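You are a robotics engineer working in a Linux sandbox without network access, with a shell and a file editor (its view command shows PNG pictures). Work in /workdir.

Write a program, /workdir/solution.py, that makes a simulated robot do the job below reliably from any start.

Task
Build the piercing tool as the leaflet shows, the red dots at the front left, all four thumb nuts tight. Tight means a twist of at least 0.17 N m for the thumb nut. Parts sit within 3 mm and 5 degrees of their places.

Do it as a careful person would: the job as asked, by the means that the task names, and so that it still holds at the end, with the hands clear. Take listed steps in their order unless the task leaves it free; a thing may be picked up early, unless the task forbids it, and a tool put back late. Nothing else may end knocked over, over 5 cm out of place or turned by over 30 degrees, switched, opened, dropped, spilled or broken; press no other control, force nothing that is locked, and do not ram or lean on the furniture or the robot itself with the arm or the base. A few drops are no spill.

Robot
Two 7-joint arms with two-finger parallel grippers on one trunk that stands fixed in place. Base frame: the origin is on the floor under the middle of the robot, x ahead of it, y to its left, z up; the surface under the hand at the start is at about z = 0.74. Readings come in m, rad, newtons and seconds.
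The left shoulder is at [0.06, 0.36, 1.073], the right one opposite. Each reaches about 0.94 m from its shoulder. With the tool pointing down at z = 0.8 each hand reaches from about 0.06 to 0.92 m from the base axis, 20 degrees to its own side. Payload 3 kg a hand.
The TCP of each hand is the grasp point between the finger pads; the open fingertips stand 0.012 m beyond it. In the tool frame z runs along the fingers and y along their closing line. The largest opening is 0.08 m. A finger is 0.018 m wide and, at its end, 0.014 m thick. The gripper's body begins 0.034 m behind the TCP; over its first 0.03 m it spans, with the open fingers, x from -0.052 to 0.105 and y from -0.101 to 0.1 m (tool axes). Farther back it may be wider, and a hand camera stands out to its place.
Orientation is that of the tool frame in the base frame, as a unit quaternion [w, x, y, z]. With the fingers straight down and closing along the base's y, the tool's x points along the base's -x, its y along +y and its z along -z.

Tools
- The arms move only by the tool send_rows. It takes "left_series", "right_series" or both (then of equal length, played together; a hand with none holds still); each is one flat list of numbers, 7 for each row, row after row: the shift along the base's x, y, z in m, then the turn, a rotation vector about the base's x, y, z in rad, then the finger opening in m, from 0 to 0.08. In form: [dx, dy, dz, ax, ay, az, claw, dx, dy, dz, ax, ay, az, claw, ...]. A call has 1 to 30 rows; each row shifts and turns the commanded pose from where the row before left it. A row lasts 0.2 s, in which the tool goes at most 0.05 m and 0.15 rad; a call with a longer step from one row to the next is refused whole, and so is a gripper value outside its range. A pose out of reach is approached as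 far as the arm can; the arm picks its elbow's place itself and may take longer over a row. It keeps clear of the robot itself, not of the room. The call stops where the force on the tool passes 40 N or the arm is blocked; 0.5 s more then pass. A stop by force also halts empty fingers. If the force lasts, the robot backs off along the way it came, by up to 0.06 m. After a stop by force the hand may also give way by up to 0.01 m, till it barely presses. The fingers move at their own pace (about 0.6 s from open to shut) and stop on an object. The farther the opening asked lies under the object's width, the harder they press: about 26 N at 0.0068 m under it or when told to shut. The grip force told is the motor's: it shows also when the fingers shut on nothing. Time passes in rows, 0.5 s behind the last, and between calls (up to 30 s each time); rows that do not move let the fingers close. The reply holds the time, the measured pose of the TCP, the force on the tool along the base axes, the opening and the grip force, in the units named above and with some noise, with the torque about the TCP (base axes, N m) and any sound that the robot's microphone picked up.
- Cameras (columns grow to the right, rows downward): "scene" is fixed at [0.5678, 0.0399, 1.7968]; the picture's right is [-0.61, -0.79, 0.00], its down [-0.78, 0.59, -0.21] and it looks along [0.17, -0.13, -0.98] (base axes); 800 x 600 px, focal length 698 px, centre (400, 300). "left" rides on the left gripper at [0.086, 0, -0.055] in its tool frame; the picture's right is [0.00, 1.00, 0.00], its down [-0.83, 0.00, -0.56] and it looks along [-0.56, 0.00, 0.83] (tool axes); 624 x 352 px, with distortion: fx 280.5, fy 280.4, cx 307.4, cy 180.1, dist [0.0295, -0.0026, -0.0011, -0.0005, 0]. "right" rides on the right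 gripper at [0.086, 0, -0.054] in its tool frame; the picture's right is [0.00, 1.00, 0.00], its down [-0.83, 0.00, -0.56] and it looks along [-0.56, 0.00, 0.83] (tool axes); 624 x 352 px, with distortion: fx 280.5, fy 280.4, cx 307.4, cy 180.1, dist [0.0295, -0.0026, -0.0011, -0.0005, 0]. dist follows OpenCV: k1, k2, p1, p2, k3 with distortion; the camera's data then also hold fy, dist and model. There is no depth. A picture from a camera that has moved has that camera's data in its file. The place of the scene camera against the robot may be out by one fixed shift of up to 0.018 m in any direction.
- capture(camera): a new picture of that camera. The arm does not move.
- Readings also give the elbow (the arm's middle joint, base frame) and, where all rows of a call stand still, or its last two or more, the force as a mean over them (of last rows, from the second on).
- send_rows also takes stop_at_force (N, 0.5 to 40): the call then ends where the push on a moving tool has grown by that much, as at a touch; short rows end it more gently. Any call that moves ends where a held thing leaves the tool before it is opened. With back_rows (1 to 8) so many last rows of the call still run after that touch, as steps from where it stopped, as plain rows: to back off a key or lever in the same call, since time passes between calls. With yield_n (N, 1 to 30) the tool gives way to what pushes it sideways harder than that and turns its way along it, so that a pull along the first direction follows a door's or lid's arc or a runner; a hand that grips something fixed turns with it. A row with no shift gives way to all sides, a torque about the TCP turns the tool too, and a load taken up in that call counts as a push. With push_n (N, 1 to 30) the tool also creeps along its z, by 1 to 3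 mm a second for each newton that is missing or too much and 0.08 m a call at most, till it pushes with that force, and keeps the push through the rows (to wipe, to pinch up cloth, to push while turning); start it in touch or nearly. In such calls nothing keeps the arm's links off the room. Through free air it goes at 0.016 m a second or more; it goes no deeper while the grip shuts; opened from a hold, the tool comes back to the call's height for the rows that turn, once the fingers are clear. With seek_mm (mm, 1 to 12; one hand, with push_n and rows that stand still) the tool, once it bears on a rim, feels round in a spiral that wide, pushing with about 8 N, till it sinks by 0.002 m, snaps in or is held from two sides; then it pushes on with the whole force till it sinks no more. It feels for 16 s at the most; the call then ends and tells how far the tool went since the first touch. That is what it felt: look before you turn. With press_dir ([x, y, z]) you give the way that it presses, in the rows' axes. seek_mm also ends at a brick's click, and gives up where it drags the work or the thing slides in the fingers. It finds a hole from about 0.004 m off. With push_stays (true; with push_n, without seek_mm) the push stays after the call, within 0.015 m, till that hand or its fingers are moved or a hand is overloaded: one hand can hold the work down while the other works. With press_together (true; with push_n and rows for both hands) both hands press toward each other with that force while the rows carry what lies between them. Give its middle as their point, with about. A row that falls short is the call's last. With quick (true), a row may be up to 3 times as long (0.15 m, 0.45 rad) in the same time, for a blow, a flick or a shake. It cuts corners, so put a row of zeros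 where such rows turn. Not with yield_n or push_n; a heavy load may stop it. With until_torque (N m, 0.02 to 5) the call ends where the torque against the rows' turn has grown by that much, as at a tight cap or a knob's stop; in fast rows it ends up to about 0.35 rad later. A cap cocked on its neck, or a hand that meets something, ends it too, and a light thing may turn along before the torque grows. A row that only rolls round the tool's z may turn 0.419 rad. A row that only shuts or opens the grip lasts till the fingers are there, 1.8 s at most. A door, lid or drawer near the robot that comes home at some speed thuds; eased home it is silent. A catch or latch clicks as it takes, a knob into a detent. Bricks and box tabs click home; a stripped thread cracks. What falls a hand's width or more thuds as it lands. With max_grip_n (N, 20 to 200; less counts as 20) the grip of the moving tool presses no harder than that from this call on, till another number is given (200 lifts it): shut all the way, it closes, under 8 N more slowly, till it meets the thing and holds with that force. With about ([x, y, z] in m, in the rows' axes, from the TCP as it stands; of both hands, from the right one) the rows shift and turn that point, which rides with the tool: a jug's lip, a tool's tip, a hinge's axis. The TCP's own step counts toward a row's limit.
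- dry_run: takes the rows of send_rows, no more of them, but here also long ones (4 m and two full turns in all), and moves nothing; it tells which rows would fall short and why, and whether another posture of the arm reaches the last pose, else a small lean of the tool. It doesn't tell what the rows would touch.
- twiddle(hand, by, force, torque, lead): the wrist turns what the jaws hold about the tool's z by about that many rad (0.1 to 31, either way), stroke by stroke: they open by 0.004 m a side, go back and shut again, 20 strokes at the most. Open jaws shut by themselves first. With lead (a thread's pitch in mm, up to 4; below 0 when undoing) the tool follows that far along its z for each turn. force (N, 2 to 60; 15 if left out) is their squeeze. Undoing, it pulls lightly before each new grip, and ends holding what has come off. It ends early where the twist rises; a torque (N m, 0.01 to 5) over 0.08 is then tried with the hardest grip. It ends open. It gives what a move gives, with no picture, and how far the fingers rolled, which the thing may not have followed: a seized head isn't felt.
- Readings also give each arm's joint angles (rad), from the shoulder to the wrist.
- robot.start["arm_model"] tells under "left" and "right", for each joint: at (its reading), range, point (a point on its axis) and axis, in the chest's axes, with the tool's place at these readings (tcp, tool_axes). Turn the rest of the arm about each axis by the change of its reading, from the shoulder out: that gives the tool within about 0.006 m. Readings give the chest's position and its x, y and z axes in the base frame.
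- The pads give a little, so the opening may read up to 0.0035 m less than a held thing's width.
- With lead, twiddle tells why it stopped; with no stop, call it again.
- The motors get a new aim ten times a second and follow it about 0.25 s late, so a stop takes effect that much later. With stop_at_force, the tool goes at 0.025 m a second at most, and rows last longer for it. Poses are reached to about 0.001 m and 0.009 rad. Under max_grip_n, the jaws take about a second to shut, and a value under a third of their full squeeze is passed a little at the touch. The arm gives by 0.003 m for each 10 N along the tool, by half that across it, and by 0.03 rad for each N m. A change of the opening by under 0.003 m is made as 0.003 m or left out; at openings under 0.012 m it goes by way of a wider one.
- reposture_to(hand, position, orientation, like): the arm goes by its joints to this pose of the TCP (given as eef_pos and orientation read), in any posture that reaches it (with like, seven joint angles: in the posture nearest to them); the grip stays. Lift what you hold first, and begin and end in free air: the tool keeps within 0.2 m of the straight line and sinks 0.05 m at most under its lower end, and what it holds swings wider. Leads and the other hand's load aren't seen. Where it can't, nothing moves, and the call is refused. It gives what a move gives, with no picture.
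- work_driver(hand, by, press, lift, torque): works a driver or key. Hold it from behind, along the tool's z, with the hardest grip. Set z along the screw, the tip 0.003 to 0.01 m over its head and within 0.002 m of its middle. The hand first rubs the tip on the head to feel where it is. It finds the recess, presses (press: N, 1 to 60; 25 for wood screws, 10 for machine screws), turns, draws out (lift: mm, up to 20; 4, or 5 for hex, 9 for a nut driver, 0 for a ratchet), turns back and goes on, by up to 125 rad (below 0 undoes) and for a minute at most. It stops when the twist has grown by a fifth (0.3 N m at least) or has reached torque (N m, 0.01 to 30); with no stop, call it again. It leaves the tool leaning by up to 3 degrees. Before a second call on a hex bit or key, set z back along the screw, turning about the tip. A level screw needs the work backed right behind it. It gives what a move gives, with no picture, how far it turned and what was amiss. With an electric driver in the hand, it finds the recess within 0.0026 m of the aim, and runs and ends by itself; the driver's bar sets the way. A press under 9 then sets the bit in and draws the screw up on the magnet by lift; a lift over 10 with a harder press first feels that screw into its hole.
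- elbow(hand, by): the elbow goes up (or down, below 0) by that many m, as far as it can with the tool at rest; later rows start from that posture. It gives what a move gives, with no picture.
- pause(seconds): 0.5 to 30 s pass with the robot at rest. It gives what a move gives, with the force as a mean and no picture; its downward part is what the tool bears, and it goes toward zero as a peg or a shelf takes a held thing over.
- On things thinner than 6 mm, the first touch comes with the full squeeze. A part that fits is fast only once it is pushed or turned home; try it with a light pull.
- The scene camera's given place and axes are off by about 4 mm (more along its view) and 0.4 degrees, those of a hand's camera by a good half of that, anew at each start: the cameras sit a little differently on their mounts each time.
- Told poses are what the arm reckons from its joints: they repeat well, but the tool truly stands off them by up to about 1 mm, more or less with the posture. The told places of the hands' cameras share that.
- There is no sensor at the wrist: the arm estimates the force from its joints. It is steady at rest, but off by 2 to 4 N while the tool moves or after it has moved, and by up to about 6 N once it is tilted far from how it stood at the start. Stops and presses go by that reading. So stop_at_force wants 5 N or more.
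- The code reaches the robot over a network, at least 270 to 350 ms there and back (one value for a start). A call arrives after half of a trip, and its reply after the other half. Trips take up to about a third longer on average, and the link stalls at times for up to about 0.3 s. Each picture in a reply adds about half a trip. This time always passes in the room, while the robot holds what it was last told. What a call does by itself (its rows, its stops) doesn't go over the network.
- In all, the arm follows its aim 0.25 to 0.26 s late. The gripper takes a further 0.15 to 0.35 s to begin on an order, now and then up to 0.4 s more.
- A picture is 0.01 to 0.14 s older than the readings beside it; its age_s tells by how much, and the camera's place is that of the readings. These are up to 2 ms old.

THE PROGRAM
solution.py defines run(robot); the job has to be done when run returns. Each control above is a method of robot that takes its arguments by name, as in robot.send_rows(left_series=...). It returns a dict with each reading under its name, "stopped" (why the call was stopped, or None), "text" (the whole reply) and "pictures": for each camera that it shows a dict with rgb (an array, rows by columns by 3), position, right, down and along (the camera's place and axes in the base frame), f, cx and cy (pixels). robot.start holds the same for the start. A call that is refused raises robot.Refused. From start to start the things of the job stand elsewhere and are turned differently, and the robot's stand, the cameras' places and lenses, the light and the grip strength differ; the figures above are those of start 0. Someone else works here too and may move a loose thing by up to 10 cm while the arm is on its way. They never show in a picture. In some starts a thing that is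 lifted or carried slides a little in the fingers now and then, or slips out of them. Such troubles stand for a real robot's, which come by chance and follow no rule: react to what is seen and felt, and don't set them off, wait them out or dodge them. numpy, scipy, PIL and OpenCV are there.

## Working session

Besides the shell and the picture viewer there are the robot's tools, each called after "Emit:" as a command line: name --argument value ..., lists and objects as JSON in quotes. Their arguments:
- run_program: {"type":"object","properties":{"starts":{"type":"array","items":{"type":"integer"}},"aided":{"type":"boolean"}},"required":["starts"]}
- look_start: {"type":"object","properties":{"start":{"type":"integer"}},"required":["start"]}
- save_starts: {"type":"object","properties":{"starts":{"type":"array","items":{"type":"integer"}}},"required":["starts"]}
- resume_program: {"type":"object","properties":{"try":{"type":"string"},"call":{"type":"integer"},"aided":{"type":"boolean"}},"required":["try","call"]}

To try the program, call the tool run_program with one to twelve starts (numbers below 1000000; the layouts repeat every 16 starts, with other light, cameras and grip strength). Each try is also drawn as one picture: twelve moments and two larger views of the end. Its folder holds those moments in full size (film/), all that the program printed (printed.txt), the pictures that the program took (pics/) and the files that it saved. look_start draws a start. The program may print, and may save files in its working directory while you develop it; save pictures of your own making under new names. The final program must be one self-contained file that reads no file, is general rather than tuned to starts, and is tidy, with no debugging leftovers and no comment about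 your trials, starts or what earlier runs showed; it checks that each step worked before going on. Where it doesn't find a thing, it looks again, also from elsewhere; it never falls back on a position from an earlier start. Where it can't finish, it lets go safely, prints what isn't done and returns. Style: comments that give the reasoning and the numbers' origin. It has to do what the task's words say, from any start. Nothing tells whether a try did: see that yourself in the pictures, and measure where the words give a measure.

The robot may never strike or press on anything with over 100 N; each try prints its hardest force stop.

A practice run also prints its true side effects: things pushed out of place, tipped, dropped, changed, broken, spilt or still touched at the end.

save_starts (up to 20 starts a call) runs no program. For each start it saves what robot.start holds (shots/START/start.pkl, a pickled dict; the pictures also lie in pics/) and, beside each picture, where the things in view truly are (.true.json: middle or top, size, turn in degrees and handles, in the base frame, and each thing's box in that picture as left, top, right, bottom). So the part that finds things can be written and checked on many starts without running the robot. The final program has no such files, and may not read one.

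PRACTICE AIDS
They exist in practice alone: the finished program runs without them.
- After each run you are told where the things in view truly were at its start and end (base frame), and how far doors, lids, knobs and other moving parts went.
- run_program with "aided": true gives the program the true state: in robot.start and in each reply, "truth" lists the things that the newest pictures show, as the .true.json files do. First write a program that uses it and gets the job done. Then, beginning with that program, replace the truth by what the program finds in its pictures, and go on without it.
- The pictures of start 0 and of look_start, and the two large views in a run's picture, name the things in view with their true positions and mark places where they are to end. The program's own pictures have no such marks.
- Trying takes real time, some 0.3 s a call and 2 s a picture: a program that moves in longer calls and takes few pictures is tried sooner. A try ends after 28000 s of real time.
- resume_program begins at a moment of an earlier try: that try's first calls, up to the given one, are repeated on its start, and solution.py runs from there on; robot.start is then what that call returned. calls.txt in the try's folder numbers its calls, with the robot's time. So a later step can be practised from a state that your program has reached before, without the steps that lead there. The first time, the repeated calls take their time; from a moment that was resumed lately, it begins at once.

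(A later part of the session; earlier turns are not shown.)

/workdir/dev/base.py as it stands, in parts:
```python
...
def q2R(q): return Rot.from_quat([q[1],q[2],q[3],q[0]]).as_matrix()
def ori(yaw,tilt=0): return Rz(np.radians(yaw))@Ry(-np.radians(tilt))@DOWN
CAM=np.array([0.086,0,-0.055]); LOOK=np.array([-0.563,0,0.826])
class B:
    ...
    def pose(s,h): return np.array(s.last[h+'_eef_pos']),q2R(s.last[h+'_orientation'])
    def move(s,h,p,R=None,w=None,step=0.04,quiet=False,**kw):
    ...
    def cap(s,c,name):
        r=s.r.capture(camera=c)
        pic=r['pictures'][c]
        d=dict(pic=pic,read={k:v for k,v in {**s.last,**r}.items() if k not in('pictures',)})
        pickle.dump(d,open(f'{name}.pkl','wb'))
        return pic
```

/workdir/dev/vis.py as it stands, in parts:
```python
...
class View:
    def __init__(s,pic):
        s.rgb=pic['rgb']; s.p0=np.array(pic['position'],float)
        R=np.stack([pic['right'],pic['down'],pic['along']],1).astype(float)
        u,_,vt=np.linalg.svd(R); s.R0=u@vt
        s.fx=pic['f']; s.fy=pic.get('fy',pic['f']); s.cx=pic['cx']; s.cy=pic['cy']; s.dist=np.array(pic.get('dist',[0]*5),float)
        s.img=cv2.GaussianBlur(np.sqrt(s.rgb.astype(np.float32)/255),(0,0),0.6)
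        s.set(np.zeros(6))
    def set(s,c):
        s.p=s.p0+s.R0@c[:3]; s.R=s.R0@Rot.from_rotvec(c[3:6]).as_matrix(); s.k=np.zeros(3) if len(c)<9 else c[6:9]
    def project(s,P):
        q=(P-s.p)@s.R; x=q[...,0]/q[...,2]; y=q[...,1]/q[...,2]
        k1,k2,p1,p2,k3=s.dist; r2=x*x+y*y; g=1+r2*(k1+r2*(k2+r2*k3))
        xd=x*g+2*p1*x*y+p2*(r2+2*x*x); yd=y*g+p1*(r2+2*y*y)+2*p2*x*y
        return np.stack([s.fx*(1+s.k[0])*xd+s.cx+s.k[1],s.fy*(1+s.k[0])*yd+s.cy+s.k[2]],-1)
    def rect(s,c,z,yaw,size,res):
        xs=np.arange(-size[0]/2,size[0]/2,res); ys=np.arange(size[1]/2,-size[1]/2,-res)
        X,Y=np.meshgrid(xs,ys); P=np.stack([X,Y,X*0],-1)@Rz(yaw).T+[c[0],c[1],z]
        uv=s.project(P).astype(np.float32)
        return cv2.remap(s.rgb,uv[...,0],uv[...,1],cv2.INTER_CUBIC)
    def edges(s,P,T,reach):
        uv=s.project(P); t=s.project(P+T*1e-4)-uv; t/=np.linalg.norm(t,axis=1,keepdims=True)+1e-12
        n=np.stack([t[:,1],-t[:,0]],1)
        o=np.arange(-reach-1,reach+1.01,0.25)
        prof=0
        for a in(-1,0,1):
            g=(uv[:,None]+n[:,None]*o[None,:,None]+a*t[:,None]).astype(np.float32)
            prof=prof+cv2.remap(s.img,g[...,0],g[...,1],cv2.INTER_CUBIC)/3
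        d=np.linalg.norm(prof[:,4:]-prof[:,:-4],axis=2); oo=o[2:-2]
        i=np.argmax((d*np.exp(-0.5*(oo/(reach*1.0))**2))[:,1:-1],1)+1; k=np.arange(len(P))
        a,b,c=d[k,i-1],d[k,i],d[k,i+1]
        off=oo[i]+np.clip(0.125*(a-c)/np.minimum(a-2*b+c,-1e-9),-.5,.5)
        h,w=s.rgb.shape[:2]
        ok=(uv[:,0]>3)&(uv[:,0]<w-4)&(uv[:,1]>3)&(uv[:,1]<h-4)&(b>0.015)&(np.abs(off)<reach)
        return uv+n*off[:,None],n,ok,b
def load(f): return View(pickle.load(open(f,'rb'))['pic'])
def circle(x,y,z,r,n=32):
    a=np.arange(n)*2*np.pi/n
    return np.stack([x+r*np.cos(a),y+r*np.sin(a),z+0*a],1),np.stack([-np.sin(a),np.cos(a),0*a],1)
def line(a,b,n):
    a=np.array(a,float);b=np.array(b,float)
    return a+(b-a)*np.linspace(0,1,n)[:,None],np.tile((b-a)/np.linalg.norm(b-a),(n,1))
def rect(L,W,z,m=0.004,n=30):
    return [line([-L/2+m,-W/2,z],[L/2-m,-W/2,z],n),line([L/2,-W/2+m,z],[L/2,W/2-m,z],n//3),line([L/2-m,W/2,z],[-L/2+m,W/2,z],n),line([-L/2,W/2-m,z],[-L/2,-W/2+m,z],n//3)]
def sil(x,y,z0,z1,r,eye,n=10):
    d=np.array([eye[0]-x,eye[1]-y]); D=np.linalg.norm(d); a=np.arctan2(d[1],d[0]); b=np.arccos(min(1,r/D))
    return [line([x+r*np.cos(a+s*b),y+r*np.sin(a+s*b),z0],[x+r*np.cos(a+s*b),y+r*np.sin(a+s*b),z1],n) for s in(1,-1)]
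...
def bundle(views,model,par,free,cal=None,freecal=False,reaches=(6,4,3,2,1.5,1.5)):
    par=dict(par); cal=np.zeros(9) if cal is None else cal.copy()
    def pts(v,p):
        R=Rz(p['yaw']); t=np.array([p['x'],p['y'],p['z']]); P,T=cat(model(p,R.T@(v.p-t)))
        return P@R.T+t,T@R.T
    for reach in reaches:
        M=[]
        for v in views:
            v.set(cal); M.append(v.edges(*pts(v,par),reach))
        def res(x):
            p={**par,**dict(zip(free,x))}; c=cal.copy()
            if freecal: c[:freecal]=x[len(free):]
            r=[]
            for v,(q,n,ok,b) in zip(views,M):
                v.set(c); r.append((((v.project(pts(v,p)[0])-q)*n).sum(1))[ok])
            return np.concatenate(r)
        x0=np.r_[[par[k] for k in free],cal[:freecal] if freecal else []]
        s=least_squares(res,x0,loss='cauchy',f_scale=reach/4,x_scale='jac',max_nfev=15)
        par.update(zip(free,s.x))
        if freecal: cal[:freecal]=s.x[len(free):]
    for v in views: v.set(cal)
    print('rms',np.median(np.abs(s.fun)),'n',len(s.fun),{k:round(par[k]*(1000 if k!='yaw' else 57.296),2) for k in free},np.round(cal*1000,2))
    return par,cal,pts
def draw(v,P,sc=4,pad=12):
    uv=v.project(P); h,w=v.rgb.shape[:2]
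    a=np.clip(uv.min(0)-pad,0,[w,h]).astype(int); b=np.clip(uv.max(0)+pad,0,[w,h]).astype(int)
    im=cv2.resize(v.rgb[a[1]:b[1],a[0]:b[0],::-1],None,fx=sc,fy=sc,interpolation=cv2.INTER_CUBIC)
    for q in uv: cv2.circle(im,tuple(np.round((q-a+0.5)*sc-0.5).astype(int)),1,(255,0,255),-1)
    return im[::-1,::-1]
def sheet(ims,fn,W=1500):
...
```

View /workdir/v/a.png

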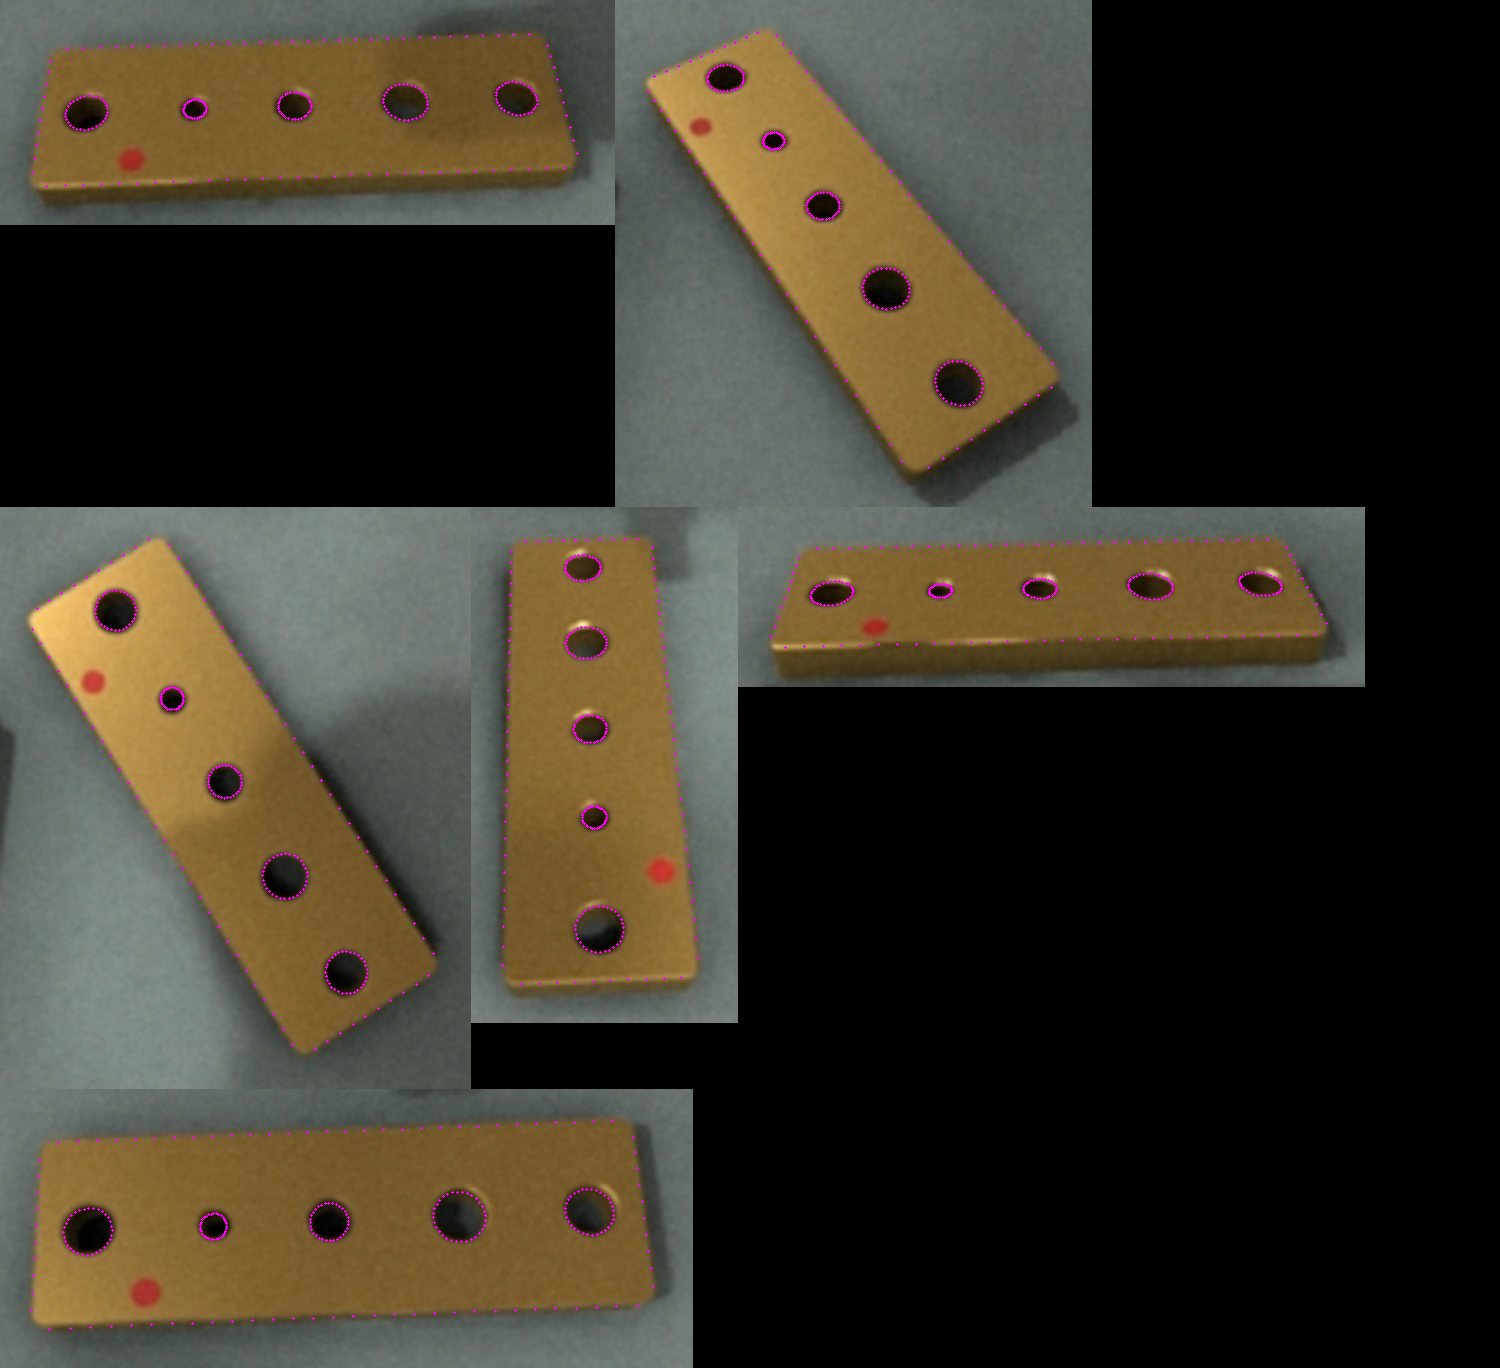

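```bash
cd /workdir/dev; sed -i 's/np.sqrt(s.rgb.astype(np.float32)\/255)/(s.rgb.astype(np.float32)\/255)/; s/(b>0.015)/(b>0.008)/' vis.py
sed -i "s/{k:round(par\[k\]\*(1000 if k!='yaw' else 57.296),2) for k in free},np.round(cal\*1000,2))/' '.join('%s=%.2f'%(k,par[k]*(1000 if k!='yaw' else 57.296)) for k in free),np.round(cal[:freecal]*1000,2) if freecal else '')/; s/print('rms',np.median(np.abs(s.fun))/print('rms %.2f'%np.median(np.abs(s.fun))/" vis.py
cat > g2.py <<'EOF'
from vis import *
np.set_printoptions(suppress=True,linewidth=200)
R='../runs/004_start0/'
V=[load(R+f'strip{i}.pkl') for i in range(12)]
def m(p,eye): return [circle(p[f'h{i}'],0,p['zh'],p[f'd{i}']/2) for i in range(5)]+rect(p['L'],p['W'],0)
par=dict(x=.7505,y=-.3713,z=.7495,zh=0,yaw=np.radians(-87.5),L=.126,W=.04,h0=-.052,h1=-.026,h2=-0.002,h3=.025,h4=.052,d0=.0105,d1=.006,d2=.0085,d3=.011,d4=.0105)
cal=np.load('cal6.npy')
for fc in (9,7,6):
    p2,c2,pts=bundle(V,m,par,[k for k in par if k not in('h0','h4')],cal,freecal=fc,reaches=(3,2,1.5,1.5))
cal=c2; np.save('cal.npy',cal)
ims=[]
V=[load(R+f'holder{i}.pkl') for i in range(7)]
def m(p,eye):
    l=[circle(p[f'h{i}'],0,0,p[f'd{i}']/2) for i in (1,2,3)]+rect(p['L'],p['W'],0,0.012)
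    for s,k in((-1,'l'),(1,'r')):
        l+=[circle(s*p['pp'],0,p['zb'],p['bo'+k]/2),circle(s*p['pp'],0,p['zb'],p['bi'+k]/2)]
        l+=sil(s*p['sp'],0,0.003,0.014,p['sd']/2,eye)+sil(s*p['sp'],0,0.020,0.024,p['td']/2,eye,4)+[circle(s*p['sp'],0,p['st'],p['tt']/2,12)]
    return l
par=dict(x=.767,y=-.509,z=.754,yaw=np.radians(-16),L=.232,W=.044,h1=-.026,h2=-0.002,h3=.025,d1=.010,d2=.012,d3=.014,pp=.098,zb=.003,bol=.027,bor=.028,bil=.017,bir=.02,sp=.052,sd=.009,td=.007,st=.028,tt=.006)
par,_,pts=bundle(V,m,par,['x','y','z','yaw'],cal,reaches=(5,3))
par,_,pts=bundle(V,m,par,list(par),cal,reaches=(4,3,2,1.5,1.5))
ims+=[draw(V[i],pts(V[i],par)[0],4) for i in (2,3)]
V=[load(R+f'bol{i}.pkl') for i in range(8)]
def m(p,eye):
    l=rect(p['L'],p['W'],0,0.012)
    for s,k in((-1,'l'),(1,'r')):
        l+=sil(s*p['pp'],0,0.01,0.078,p['pd'+k]/2,eye)+[circle(s*p['pp'],0,p['pt'],p['pt'+k]/2,24)]
        l+=sil(s*p['sp'],0,0.003,0.028,p['sd']/2,eye)+sil(s*p['sp'],0,0.037,0.042,p['td']/2,eye,4)+[circle(s*p['sp'],0,p['st'],p['tt']/2,12)]
    return l
par=dict(x=.793,y=-.109,z=.764,yaw=np.radians(-82),L=.236,W=.084,pp=.098,pdl=.016,pdr=.019,pt=.088,ptl=.014,ptr=.017,sp=.052,sd=.009,td=.007,st=.046,tt=.006)
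par,_,pts=bundle(V,m,par,['x','y','z','yaw'],cal,reaches=(5,3))
par,_,pts=bundle(V,m,par,list(par),cal,reaches=(4,3,2,1.5,1.5))
ims+=[draw(V[i],pts(V[i],par)[0],4) for i in (2,)]
V=[load(R+f'die{i}.pkl') for i in range(4)]+[load(R+'bol5.pkl')]
def m(p,eye): return [circle(p[f'h{i}'],0,0,p[f'd{i}']/2) for i in range(5)]+rect(p['L'],p['W'],0)
par=dict(x=.901,y=-.27,z=.7535,yaw=np.radians(-92),L=.126,W=.044,h0=-.052,h1=-.026,h2=-0.002,h3=.025,h4=.052,d0=.0105,d1=.015,d2=.017,d3=.021,d4=.0105)
par,_,pts=bundle(V,m,par,['x','y','z','yaw'],cal,reaches=(5,3))
par,_,pts=bundle(V,m,par,list(par),cal,reaches=(3,2,1.5,1.5))
ims+=[draw(V[i],pts(V[i],par)[0],4) for i in (0,4)]
V=[load(R+f'back{i}.pkl') for i in range(5)]
def m(p,eye): return [circle(p[f'h{i}'],0,0,p[f'd{i}']/2) for i in (0,4)]+rect(p['L'],p['W'],0)
par=dict(x=.654,y=-.356,z=.759,yaw=np.radians(-126),L=.126,W=.04,h0=-.052,h4=.052,d0=.0105,d4=.0105)
par,_,pts=bundle(V,m,par,['x','y','z','yaw'],cal,reaches=(5,3))
par,_,pts=bundle(V,m,par,list(par),cal,reaches=(3,2,1.5,1.5))
ims+=[draw(V[i],pts(V[i],par)[0],4) for i in (2,)]
sheet(ims,'../v/a.png')
EOF
python3 g2.py
```

```text
rms 0.24 n 2875 x=750.56 y=-371.20 z=749.56 zh=-0.07 yaw=-87.43 L=125.86 W=39.72 h1=-26.05 h2=-2.05 h3=24.92 d0=10.40 d1=6.09 d2=8.52 d3=10.99 d4=10.19 [  -0.11   -0.62   -3.52   -5.25    1.9    -5.81   -1.53 -365.97 -408.09]
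rms 0.24 n 2877 x=750.56 y=-371.19 z=749.56 zh=-0.06 yaw=-87.41 L=125.87 W=39.73 h1=-26.04 h2=-2.05 h3=24.93 d0=10.41 d1=6.10 d2=8.51 d3=10.98 d4=10.19 [-0.13 -0.6  -3.72 -6.61  3.27 -6.31 -0.67]
rms 0.24 n 2876 x=750.56 y=-371.19 z=749.56 zh=-0.05 yaw=-87.41 L=125.86 W=39.73 h1=-26.04 h2=-2.04 h3=24.93 d0=10.40 d1=6.10 d2=8.51 d3=10.98 d4=10.20 [-0.11 -0.61 -3.85 -6.66  3.18 -6.3 ]
rms 0.77 n 2654 x=767.17 y=-508.63 z=753.69 yaw=-15.83 
rms 0.29 n 2605 x=767.10 y=-508.62 z=753.54 yaw=-15.82 L=231.44 W=43.92 h1=-25.92 h2=-1.96 h3=25.09 d1=8.58 d2=10.53 d3=12.54 pp=97.88 zb=6.01 bol=27.70 bor=28.07 bil=16.49 bir=18.97 sp=51.94 sd=9.64 td=7.65 st=28.36 tt=5.47 
rms 0.52 n 1914 x=793.65 y=-109.43 z=763.64 yaw=-82.08 
rms 0.34 n 1844 x=793.58 y=-109.49 z=763.82 yaw=-82.08 L=235.48 W=84.09 pp=98.09 pdl=15.85 pdr=19.18 pt=88.16 ptl=12.04 ptr=15.11 sp=52.07 sd=9.87 td=7.21 st=45.84 tt=5.13 
rms 0.50 n 1186 x=901.77 y=-269.60 z=753.00 yaw=-91.39 
rms 0.26 n 1122 x=901.84 y=-269.95 z=752.91 yaw=-91.32 L=126.67 W=44.69 h0=-52.62 h1=-26.57 h2=-2.38 h3=24.97 h4=52.17 d0=9.58 d1=13.68 d2=16.28 d3=19.28 d4=9.66 
rms 0.38 n 712 x=654.28 y=-355.96 z=758.61 yaw=-125.91 
rms 0.29 n 709 x=654.24 y=-356.00 z=758.53 yaw=-125.87 L=125.98 W=39.94 h0=-52.21 h4=51.92 d0=10.00 d4=10.05 
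```

View /workdir/v/a.png

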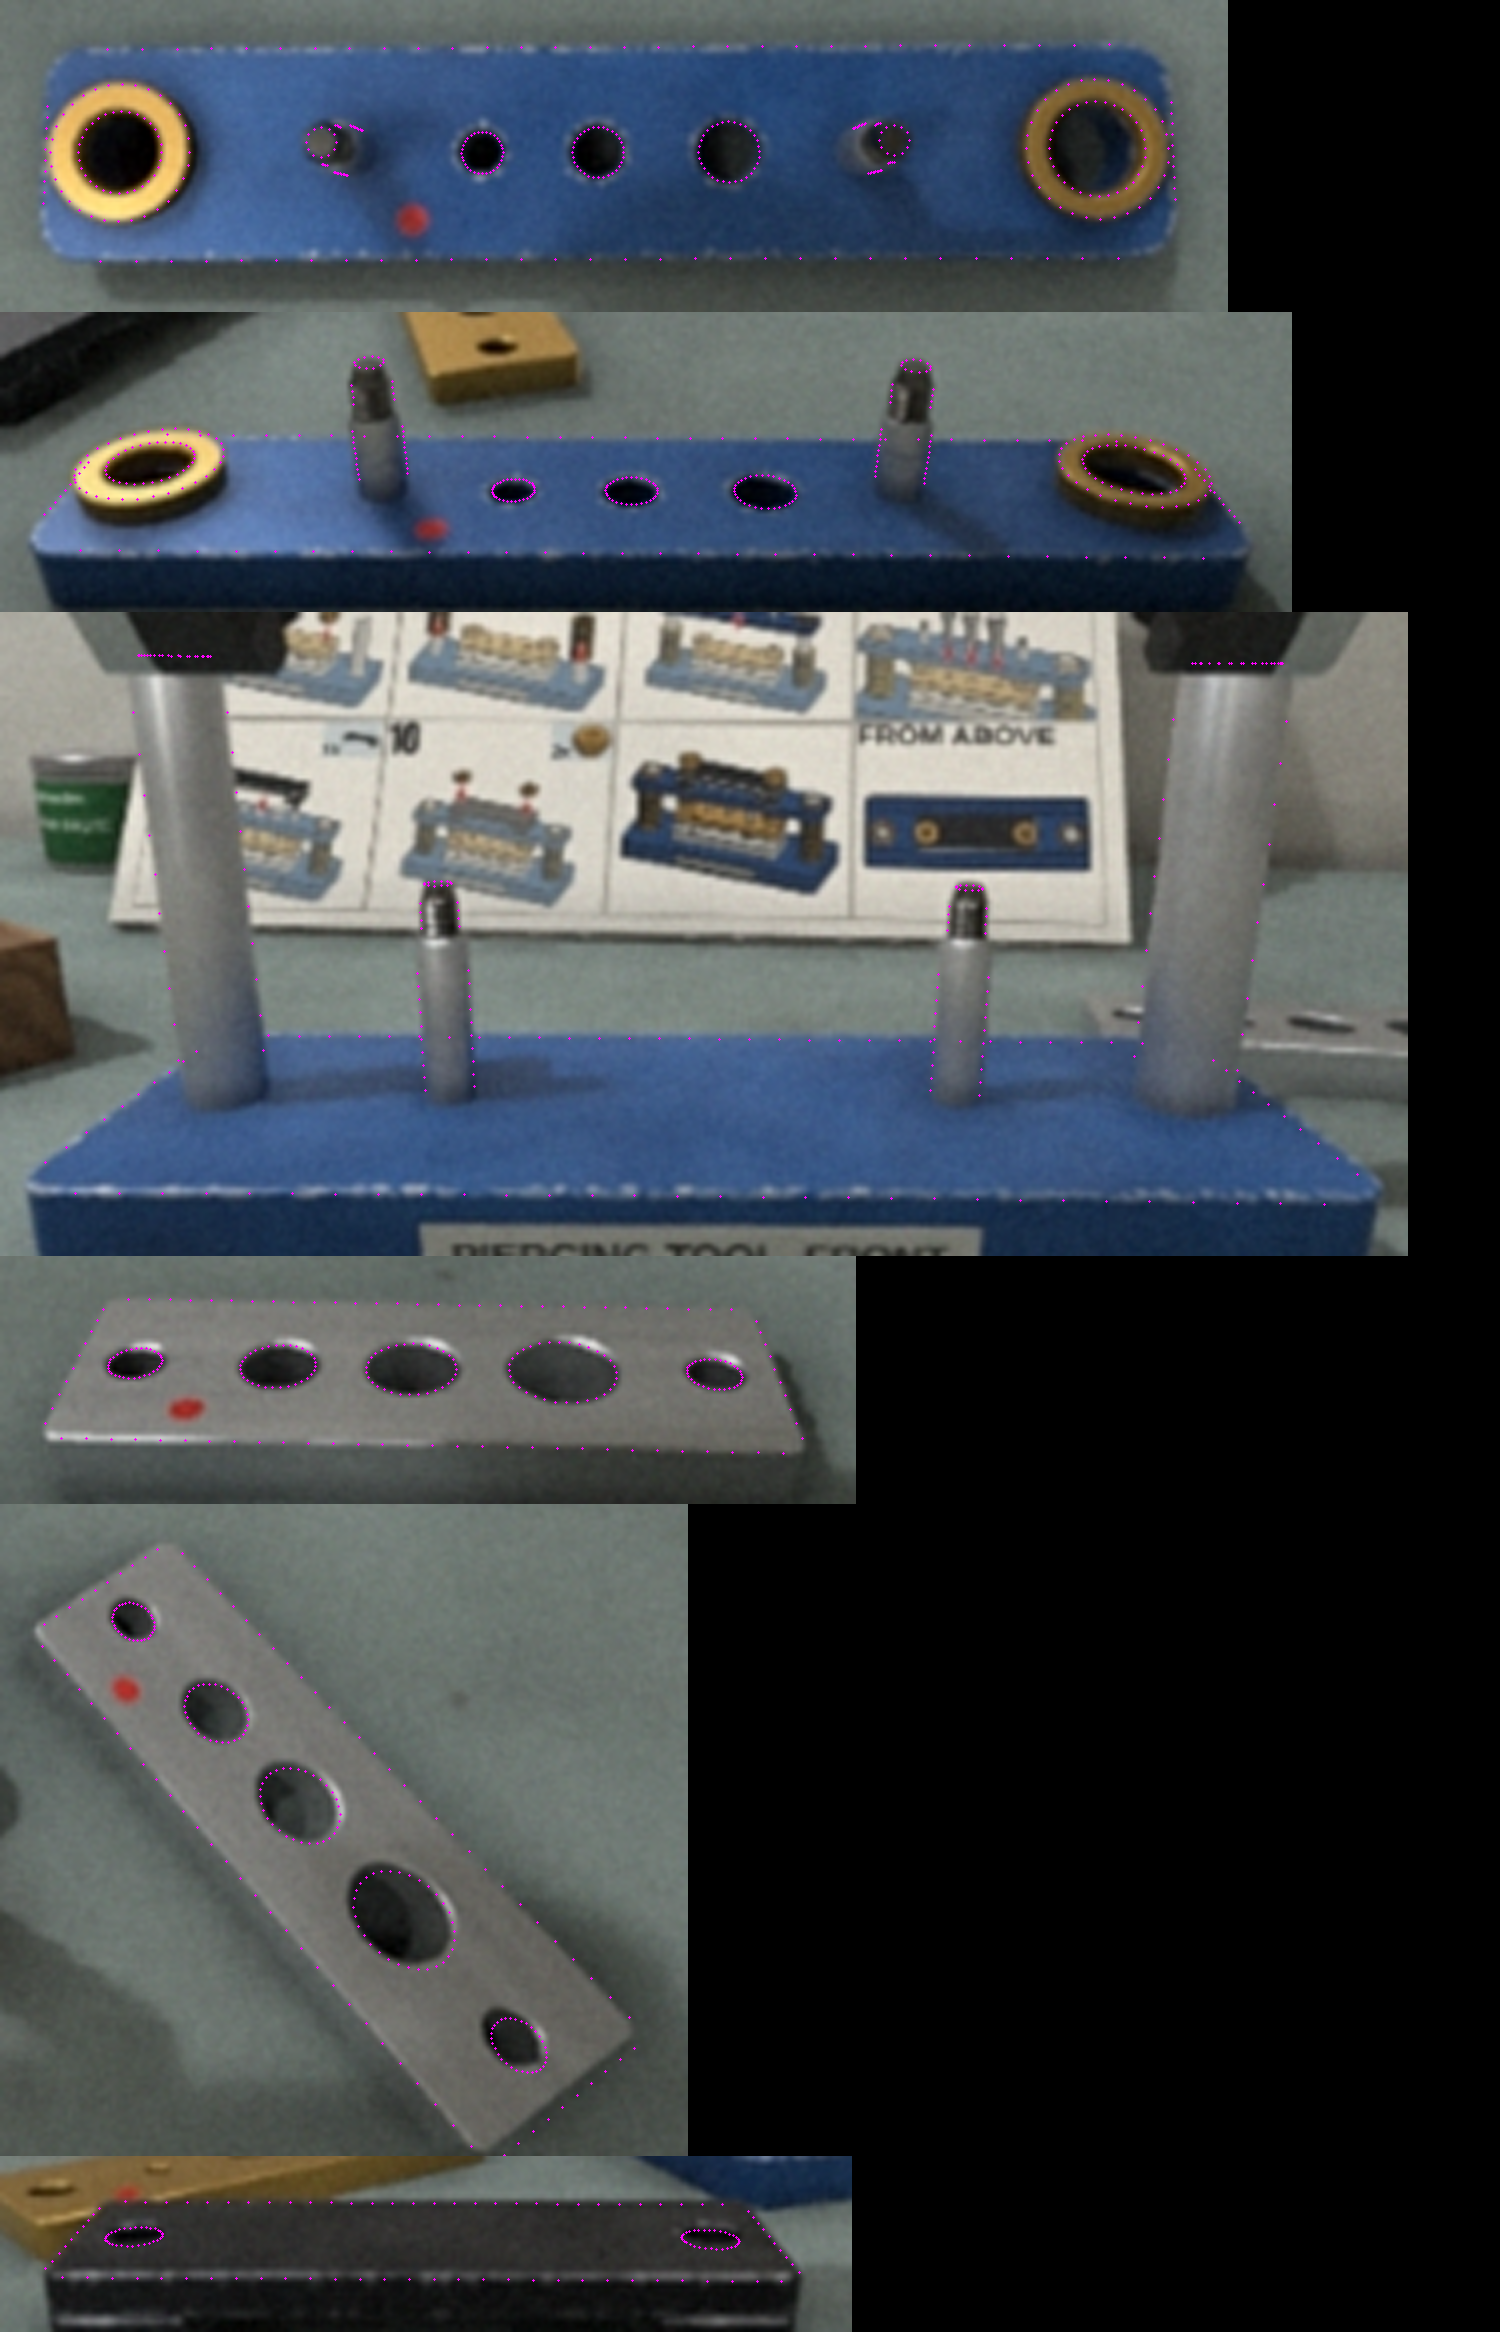

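```bash
cd /workdir; cat dev/base.py > solution.py; cat >> solution.py <<'EOF'
def run(robot):
    b=B(robot)
    # left hand looked at by the right camera
    b.move('left',[0.60,0.12,0.98],ori(0))
    b.move('right',[0.60,-0.2,1.05],ori(45,20))
    b.move('right',[0.58,-0.12,1.06],ori(90,50)); b.cap('right','hand0')
    b.move('left',[0.60,0.12,0.98],ori(0),w=0.02); b.move('left',[0.60,0.12,0.98],ori(0));b.cap('right','hand1')
    b.move('left',[0.60,0.12,0.98],ori(-90));b.cap('right','hand2')
    b.move('left',[0.60,0.12,0.98],ori(90));b.cap('right','hand3')
    b.move('left',[0.60,0.12,0.98],ori(90),w=0.06);b.move('left',[0.60,0.12,0.98],ori(90));b.cap('right','hand4')
    b.move('left',[0.55,0.35,1.05],ori(0),w=0.08)
    b.move('right',[0.6,-0.2,1.0],ori(0))
    a=np.radians(-82.08); c=np.array([.7936,-.1095]); P=c+0.098*np.array([np.cos(a),np.sin(a)])
    b.move('right',[0.75,-0.2,0.93],ori(0),w=0.02)
    # the pillar under tool point (x,y); hand yaw chosen so that it stays in reach
    for yaw,pts in [(0,[(-0.03,0.06),(-0.04,0.06),(-0.05,0.06),(-0.03,0),(-0.04,0),(-0.05,0),(-0.057,0),(-0.065,0)]),(90,[(0,0.04),(0,0.06),(0,0.08),(0,0.1),(0,0.11),(0.03,0),(0.04,0),(0.05,0),(0.06,0),(0.07,0),(0.08,0),(0.09,0),(0.10,0),(0.11,0),(0.086,0.02),(0.086,0.03),(0.04,0.04),(0.03,0.04)])]:
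        R=ori(yaw)
        b.move('right',[0.77,-0.2,0.93],R)
        for x,y in pts:
            if yaw==90 and y>0: y=y*np.sign((R[:2,1]@[1,0]))
            t=P-(R@[x,y,0])[:2]
            b.move('right',[*t,0.87],R,quiet=True)
            b.move('right',[*t,0.835],R,quiet=True,stop_at_force=6)
            r=b.move('right',[*t,0.782],R,quiet=True,stop_at_force=6,step=0.002)
            p,_=b.pose('right')
            print(yaw,(x,y),'height %.1f'%((0.852-p[2])*1000),np.round(R.T@(np.r_[P,0]-p)*1000)[:2],r['right_wrist_force'],bool(r['stopped']))
            b.move('right',[*t,0.87],R,quiet=True)
EOF
```

```text
(no output)
```

Emit:
run_program --starts '[0]'

```text
start 0: the program ran to its end; ended at 284 s after 123 calls; force stops 2, the hardest at 40 N; side effects: none; picture: runs/005_start0/film.png
truly, at the start (base frame, m): bolster middle [0.793, -0.109, 0.796], turned -82.0 degrees; die plate middle [0.901, -0.27, 0.747], turned -92.0 degrees; small die button middle [0.678, 0.186, 0.751], turned -86.0 degrees; small punch middle [0.881, 0.172, 0.773], turned -118.0 degrees; medium die button middle [0.754, 0.067, 0.751], turned -124.0 degrees; medium punch middle [0.857, 0.128, 0.773], turned -118.0 degrees; large die button middle [0.782, 0.107, 0.751], turned -69.0 degrees; large punch middle [0.904, 0.216, 0.773], turned -118.0 degrees; spacer middle [0.608, -0.054, 0.746], turned -90.0 degrees; spacer middle [0.679, 0.127, 0.746], turned -55.0 degrees; stripper plate middle [0.75, -0.371, 0.745], turned -88.0 degrees; die spring middle [0.624, 0.12, 0.77], turned -118.0 degrees; die spring middle [0.719, 0.175, 0.77], turned -81.0 degrees; punch holder middle [0.767, -0.509, 0.761], turned -16.0 degrees; backing plate middle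 [0.654, -0.356, 0.75], turned -126.0 degrees; thumb nut middle [0.703, -0.031, 0.747], turned -60.0 degrees
truly, at the end (base frame, m): bolster middle [0.793, -0.109, 0.796], turned -82.0 degrees; die plate middle [0.901, -0.27, 0.747], turned -92.0 degrees; small die button middle [0.678, 0.186, 0.751], turned -86.0 degrees; small punch middle [0.881, 0.172, 0.773], turned -118.0 degrees; medium die button middle [0.754, 0.067, 0.751], turned -124.0 degrees; medium punch middle [0.857, 0.128, 0.773], turned -118.0 degrees; large die button middle [0.782, 0.107, 0.751], turned -69.0 degrees; large punch middle [0.904, 0.216, 0.773], turned -118.0 degrees; spacer middle [0.608, -0.054, 0.746], turned -90.0 degrees; spacer middle [0.679, 0.127, 0.746], turned -55.0 degrees; stripper plate middle [0.8, -0.412, 0.745], turned -88.0 degrees; die spring middle [0.624, 0.12, 0.77], turned -118.0 degrees; die spring middle [0.719, 0.175, 0.77], turned -81.0 degrees; punch holder middle [0.767, -0.509, 0.761], turned -16.0 degrees; backing plate middle [0.654, -0.356, 0.75], turned -126.0 degrees; thumb nut middle [0.703, -0.031, 0.747], turned -60.0 degrees
 [0.6  0.12 0.98] err [ 0.  -0.4  0. ] [ 3.  0. -6.] None [0.7, 0.6, 0.6] 0.02
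move left [0.6  0.12 0.98] err [0.  0.3 0. ] [0. 0. 1.] None [-0.4, -0.2, -0.5] 0.02
move left [0.6  0.12 0.98] err [-0.1  0.2 -0.1] [ 3. -0.  0.] None [-0.5, -0.2, -0.5] 0.0601
move left [0.6  0.12 0.98] err [-0.1  0.2  0. ] [ 3. -0.  0.] None [-0.4, -0.2, -0.5] 0.0601
move left [0.55 0.35 1.05] err [-0.8  0.4 -0.7] [ 0. -2.  0.] None [1.2, -0.7, -0.5] 0.0799
move right [ 0.6 -0.2  1. ] err [-0.8 -0.3  0.6] [-2.  2.  4.] None [0.9, 0.9, -0.4] 0.0799
move right [ 0.75 -0.2   0.93] err [-0.8  0.2  0.4] [-2. -2.  2.] None [-0.2, -1.7, 0.6] 0.0204
move right [ 0.77 -0.2   0.93] err [-1.2 -0.9  0.8] [-2. -4.  2.] None [0.9, -1.2, -0.1] 0.0204
0 (-0.03, 0.06) height 70.6 [-31.  61.] [0.1, -1.0, 1.2] False
0 (-0.04, 0.06) height 71.7 [-41.  60.] [0.2, -1.9, 1.2] False
0 (-0.05, 0.06) height 72.9 [-51.  60.] [0.2, -0.7, 0.1] False
0 (-0.03, 0) height 45.8 [-31.  -0.] [0.3, -1.5, 1.0] True
0 (-0.04, 0) height 45.4 [-40.   0.] [-0.3, -1.2, 1.2] True
0 (-0.05, 0) height 44.9 [-49.  -0.] [1.2, 0.1, 0.9] True
0 (-0.057, 0) height 45.2 [-58.   0.] [0.3, -1.2, 1.0] True
0 (-0.065, 0) height 70.9 [-65.  -0.] [0.7, -1.1, -0.4] False
move right [ 0.77 -0.2   0.93] err [-0.8 -0.6 -1.3] [-7.  1.  3.] None [0.1, -2.1, -0.5] 0.0204
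90 (0, np.float64(-0.04)) height 17.6 [ -0. -41.] [-1.1, -1.2, 1.9] True
90 (0, np.float64(-0.06)) height 34.9 [ -0. -60.] [0.5, -0.4, 1.6] True
90 (0, np.float64(-0.08)) height 34.5 [  0. -80.] [0.9, -0.8, 0.9] True
90 (0, np.float64(-0.1)) height 34.2 [  -1. -100.] [-0.5, -0.3, 1.6] True
90 (0, np.float64(-0.11)) height 44.5 [  -0. -109.] [0.2, -1.4, 0.3] True
90 (0.03, 0) height 70.9 [30. -0.] [0.1, -0.5, 0.3] False
90 (0.04, 0) height 32.9 [40. -1.] [-0.6, -0.7, 0.3] True
90 (0.05, 0) height 32.2 [50. -0.] [-3.0, 0.0, 1.3] True
90 (0.06, 0) height 71.7 [59.  1.] [0.6, -1.0, 0.0] False
90 (0.07, 0) height 62.3 [69.  1.] [-0.1, -1.1, 1.4] True
90 (0.08, 0) height 55.2 [80.  0.] [0.8, -1.0, 2.4] True
90 (0.09, 0) height 49.4 [90.  0.] [0.7, -0.7, 1.2] True
90 (0.1, 0) height 49.1 [100.  -0.] [0.2, -0.5, 0.9] True
90 (0.11, 0) height 60.6 [110.  -1.] [1.4, 1.2, 1.1] True
90 (0.086, np.float64(-0.02)) height 54.7 [ 85. -20.] [-0.3, -0.5, 0.2] True
90 (0.086, np.float64(-0.03)) height 71.1 [ 86. -30.] [0.8, -0.4, 1.8] False
90 (0.04, np.float64(-0.04)) height 55.6 [ 41. -40.] [-1.0, -0.8, 1.9] True
90 (0.03, np.float64(-0.04)) height 71.6 [ 29. -40.] [0.6, -1.5, 0.4] False
```

```bash
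cd /workdir; head -8 runs/005_start0/printed.txt | cut -c1-250; cat > dev/g3.py <<'EOF'
from vis import *
from base import q2R
ims=[]
for i in (1,2,3,4):
    d=pickle.load(open(f'../runs/005_start0/hand{i}.pkl','rb')); v=View(d['pic']); v.set(np.load('cal.npy'))
    p=np.array(d['read']['left_eef_pos']); R=q2R(d['read']['left_orientation'])
    a=np.arange(-0.13,0.13,0.0003); z=np.arange(-0.17,0.03,0.0003)
    A,Z=np.meshgrid(a,z)
    P=np.stack([A,0*A,Z] if i==1 else [0*A,A,Z],-1)@R.T+p
    uv=v.project(P).astype(np.float32)
    im=cv2.remap(v.rgb[...,::-1],uv[...,0],uv[...,1],cv2.INTER_CUBIC)
    im=(255*(im/255.)**0.6).astype(np.uint8)
    for t in np.arange(-0.12,0.13,0.02): 
        x=int((t+.13)/.0003); cv2.line(im,(x,0),(x,999),(0,255,255) if abs(t)<1e-6 else (0,160,0),1)
    for t in np.arange(-0.16,0.03,0.02): 
        x=int((t+.17)/.0003); cv2.line(im,(0,x),(999,x),(0,255,255) if abs(t)<1e-6 else (0,160,0),1)
    if i!=3: ims.append(im)
sheet(ims,'../v/a.png',1740)
EOF
cd dev; python3 g3.py
```

```text
move left [0.6  0.12 0.98] err [ 0.  -0.5 -0.1] [4. 2. 0.] None [1.0, -0.1, -0.9] 0.0799
move right [ 0.6  -0.2   1.05] err [0.1 0.8 0.4] [-5. -3.  4.] None [0.6, -1.0, 0.2] 0.0799
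move right [ 0.58 -0.12  1.06] err [-0.4  0.5 -0.5] [ 0. -3. -1.] None [-0.8, -1.0, -0.2] 0.0799
move left [0.6  0.12 0.98] err [-0.2  0.  -0.1] [0. 0. 0.] None [0.6, -0.5, -1.7] 0.02
move left [0.6  0.12 0.98] err [-0.2  0.  -0.1] [0. 0. 0.] None [0.5, -0.4, -1.7] 0.02
move left [0.6  0.12 0.98] err [ 0.  -0.4  0. ] [ 3.  0. -6.] None [0.7, 0.6, 0.6] 0.02
move left [0.6  0.12 0.98] err [0.  0.3 0. ] [0. 0. 1.] None [-0.4, -0.2, -0.5] 0.02
move left [0.6  0.12 0.98] err [-0.1  0.2 -0.1] [ 3. -0.  0.] None [-0.5, -0.2, -0.5] 0.0601
```

View /workdir/v/a.png

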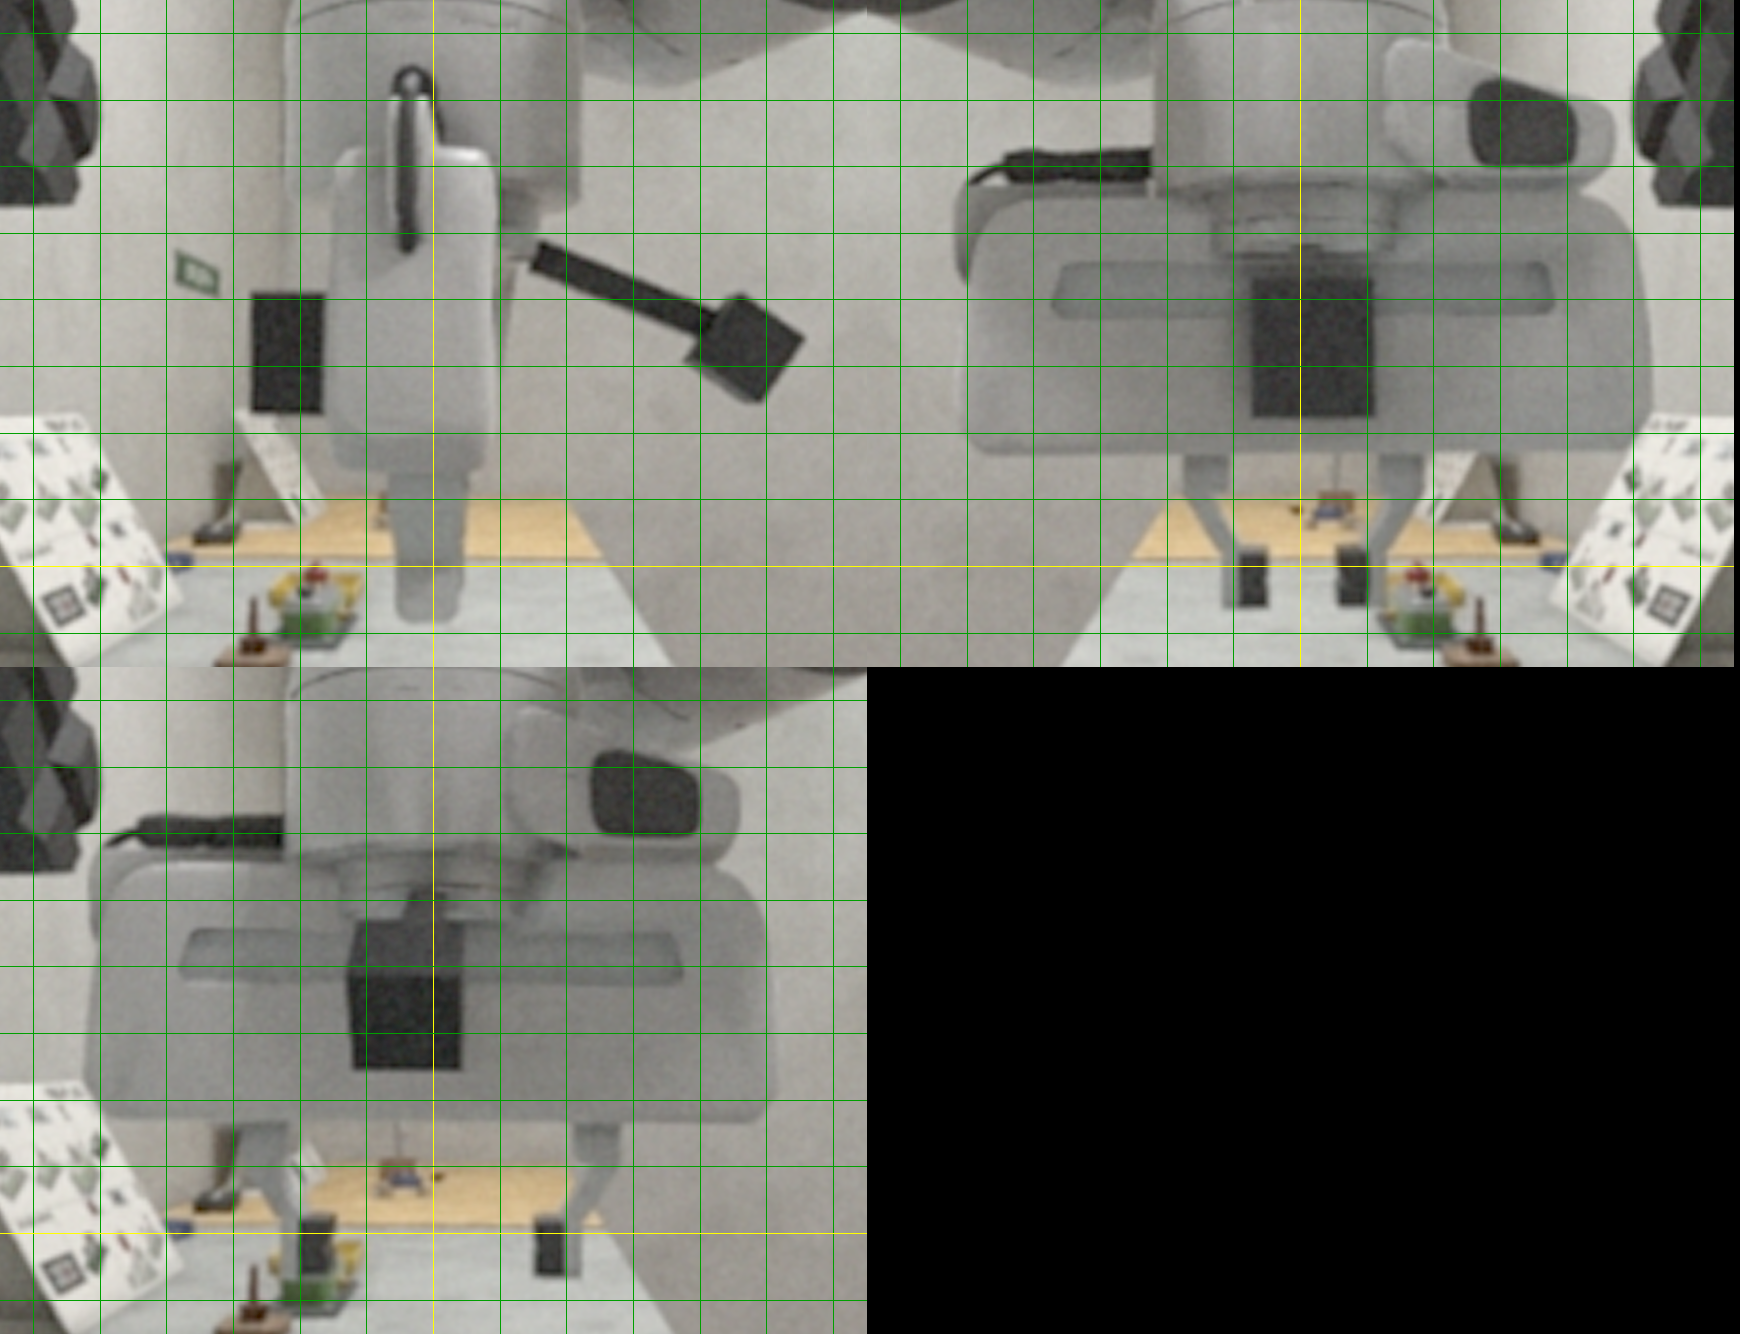

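View /workdir/runs/005_start0/film.png

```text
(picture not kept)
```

```bash
cd /workdir; cat dev/base.py > solution.py; cat >> solution.py <<'EOF'
def run(robot):
    b=B(robot)
    def T(n):
        r=robot.capture(camera='scene'); print([(t['name'],t['centre'],t['yaw'],t['tilt']) for t in r['truth'] if n in t['name']])
    # left: small parts
    b.move('right',[0.55,-0.35,1.05])
    b.move('left',[0.70,0.15,0.92])
    for i,(t,yaw,tilt,d) in enumerate([([0.768,0.087,0.76],0,0,.15),([0.768,0.087,0.76],40,-15,.16),([0.768,0.087,0.76],-50,0,.17),([0.679,0.15,0.76],-30,0,.2),([0.679,0.15,0.76],-90,-20,.2),([0.679,0.15,0.76],20,-10,.2)]):
        R=ori(yaw,tilt); p=np.array(t)-R@(CAM+LOOK*d); p[2]=max(p[2],0.83)
        b.move('left',p,R,quiet=True); b.cap('left',f'small{i}')
    b.move('left',[0.78,0.2,0.93],ori(0),quiet=True)
    for i,(p,yaw,tilt) in enumerate([([0.84,0.19,0.87],-15,10),([0.84,0.19,0.87],-15,25),([0.83,0.22,0.88],-60,0),([0.82,0.22,0.9],-120,0),([0.86,0.19,0.89],-193,-30)]):
        b.move('left',p,ori(yaw,tilt)); b.cap('left',f'stand{i}')
    R=ori(-193,-35)
    b.move('left',[0.881,0.172,0.85],R,w=0.03); b.cap('left','stand5')
    b.move('left',[0.881,0.172,0.80],R,step=0.01); b.cap('left','stand6')
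    b.move('left',[0.881,0.172,0.80],R,w=0); b.cap('left','punch0'); print(b.last['left_joint angles'])
    b.move('left',[0.881,0.172,0.87],R,step=0.005); b.cap('left','punch1')
    b.move('left',[0.70,0.1,0.96],ori(-193,0)); b.cap('left','punch2')
    b.move('right',[0.66,-0.15,1.03],ori(80,20),quiet=True);b.move('right',[0.69,-0.04,0.99],ori(80,45)); b.cap('right','punch3')
    b.move('right',[0.6,-0.25,1.03],ori(40,0),quiet=True)
    b.move('left',[0.881,0.172,0.87],R)
    b.move('left',[0.881,0.172,0.802],R,step=0.002,stop_at_force=8); b.move('left',b.cmd['left'][0],w=0.03)
    b.move('left',[0.86,0.172,0.9],R); b.move('left',[0.6,0.3,1.0],ori(-100)); b.move('left',[0.55,0.35,1.05],ori(0))
    T('punch')
    # die plate by friction
    b.move('right',[0.75,-0.33,0.95],ori(100),w=0);b.move('right',[0.8,-0.33,0.92],ori(183,-20))
    R=ori(183,-35)
    b.move('right',[0.913,-0.283,0.87],R); b.cap('right','die0')
    b.move('right',[0.913,-0.283,0.78],R); 
    b.move('right',[0.913,-0.283,0.76],R,step=0.001,stop_at_force=6)
    p=b.pose('right')[0]
    for dz in (0.002,0.005):
        b.move('right',p-[0,0,dz],R)
        for k in range(3):
            p[0]-=0.004; b.move('right',p-[0,0,dz],R,step=0.002)
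        T('die plate')
    b.move('right',p+[0,0,0.02],R)
    b.move('right',[0.85,-0.33,0.92],R); b.move('right',[0.78,-0.25,0.93],ori(90),w=0.04)
    a=np.radians(-82.08); c=np.array([.7936,-.1095]); P=c+0.098*np.array([np.cos(a),np.sin(a)])
    b.move('right',[*P,0.88],ori(90),w=0.04); b.move('right',[*P,0.824],step=0.01); b.move('right',[*P,0.824],w=0)
    for k in range(1,5):
        b.move('right',[P[0]+0.0*k,P[1]-0.0*k,0.824]+np.array([-0.01*k,0,0]),step=0.004)
    b.move('right',b.pose('right')[0],w=0.04);  p=b.pose('right')[0]; b.move('right',p+[0,0,0.06]); b.move('right',p+[0,0,0.06],ori(0)); b.move('right',p,step=0.01);b.move('right',p,w=0)
    for k in range(1,5):
        b.move('right',p+np.array([0,-0.017*k,0]),step=0.004)
    b.move('right',b.pose('right')[0],w=0.04);  p=b.pose('right')[0]; b.move('right',p+[0,0,0.1])
    b.move('right',[0.55,-0.35,1.05])
EOF
```

```text
(no output)
```

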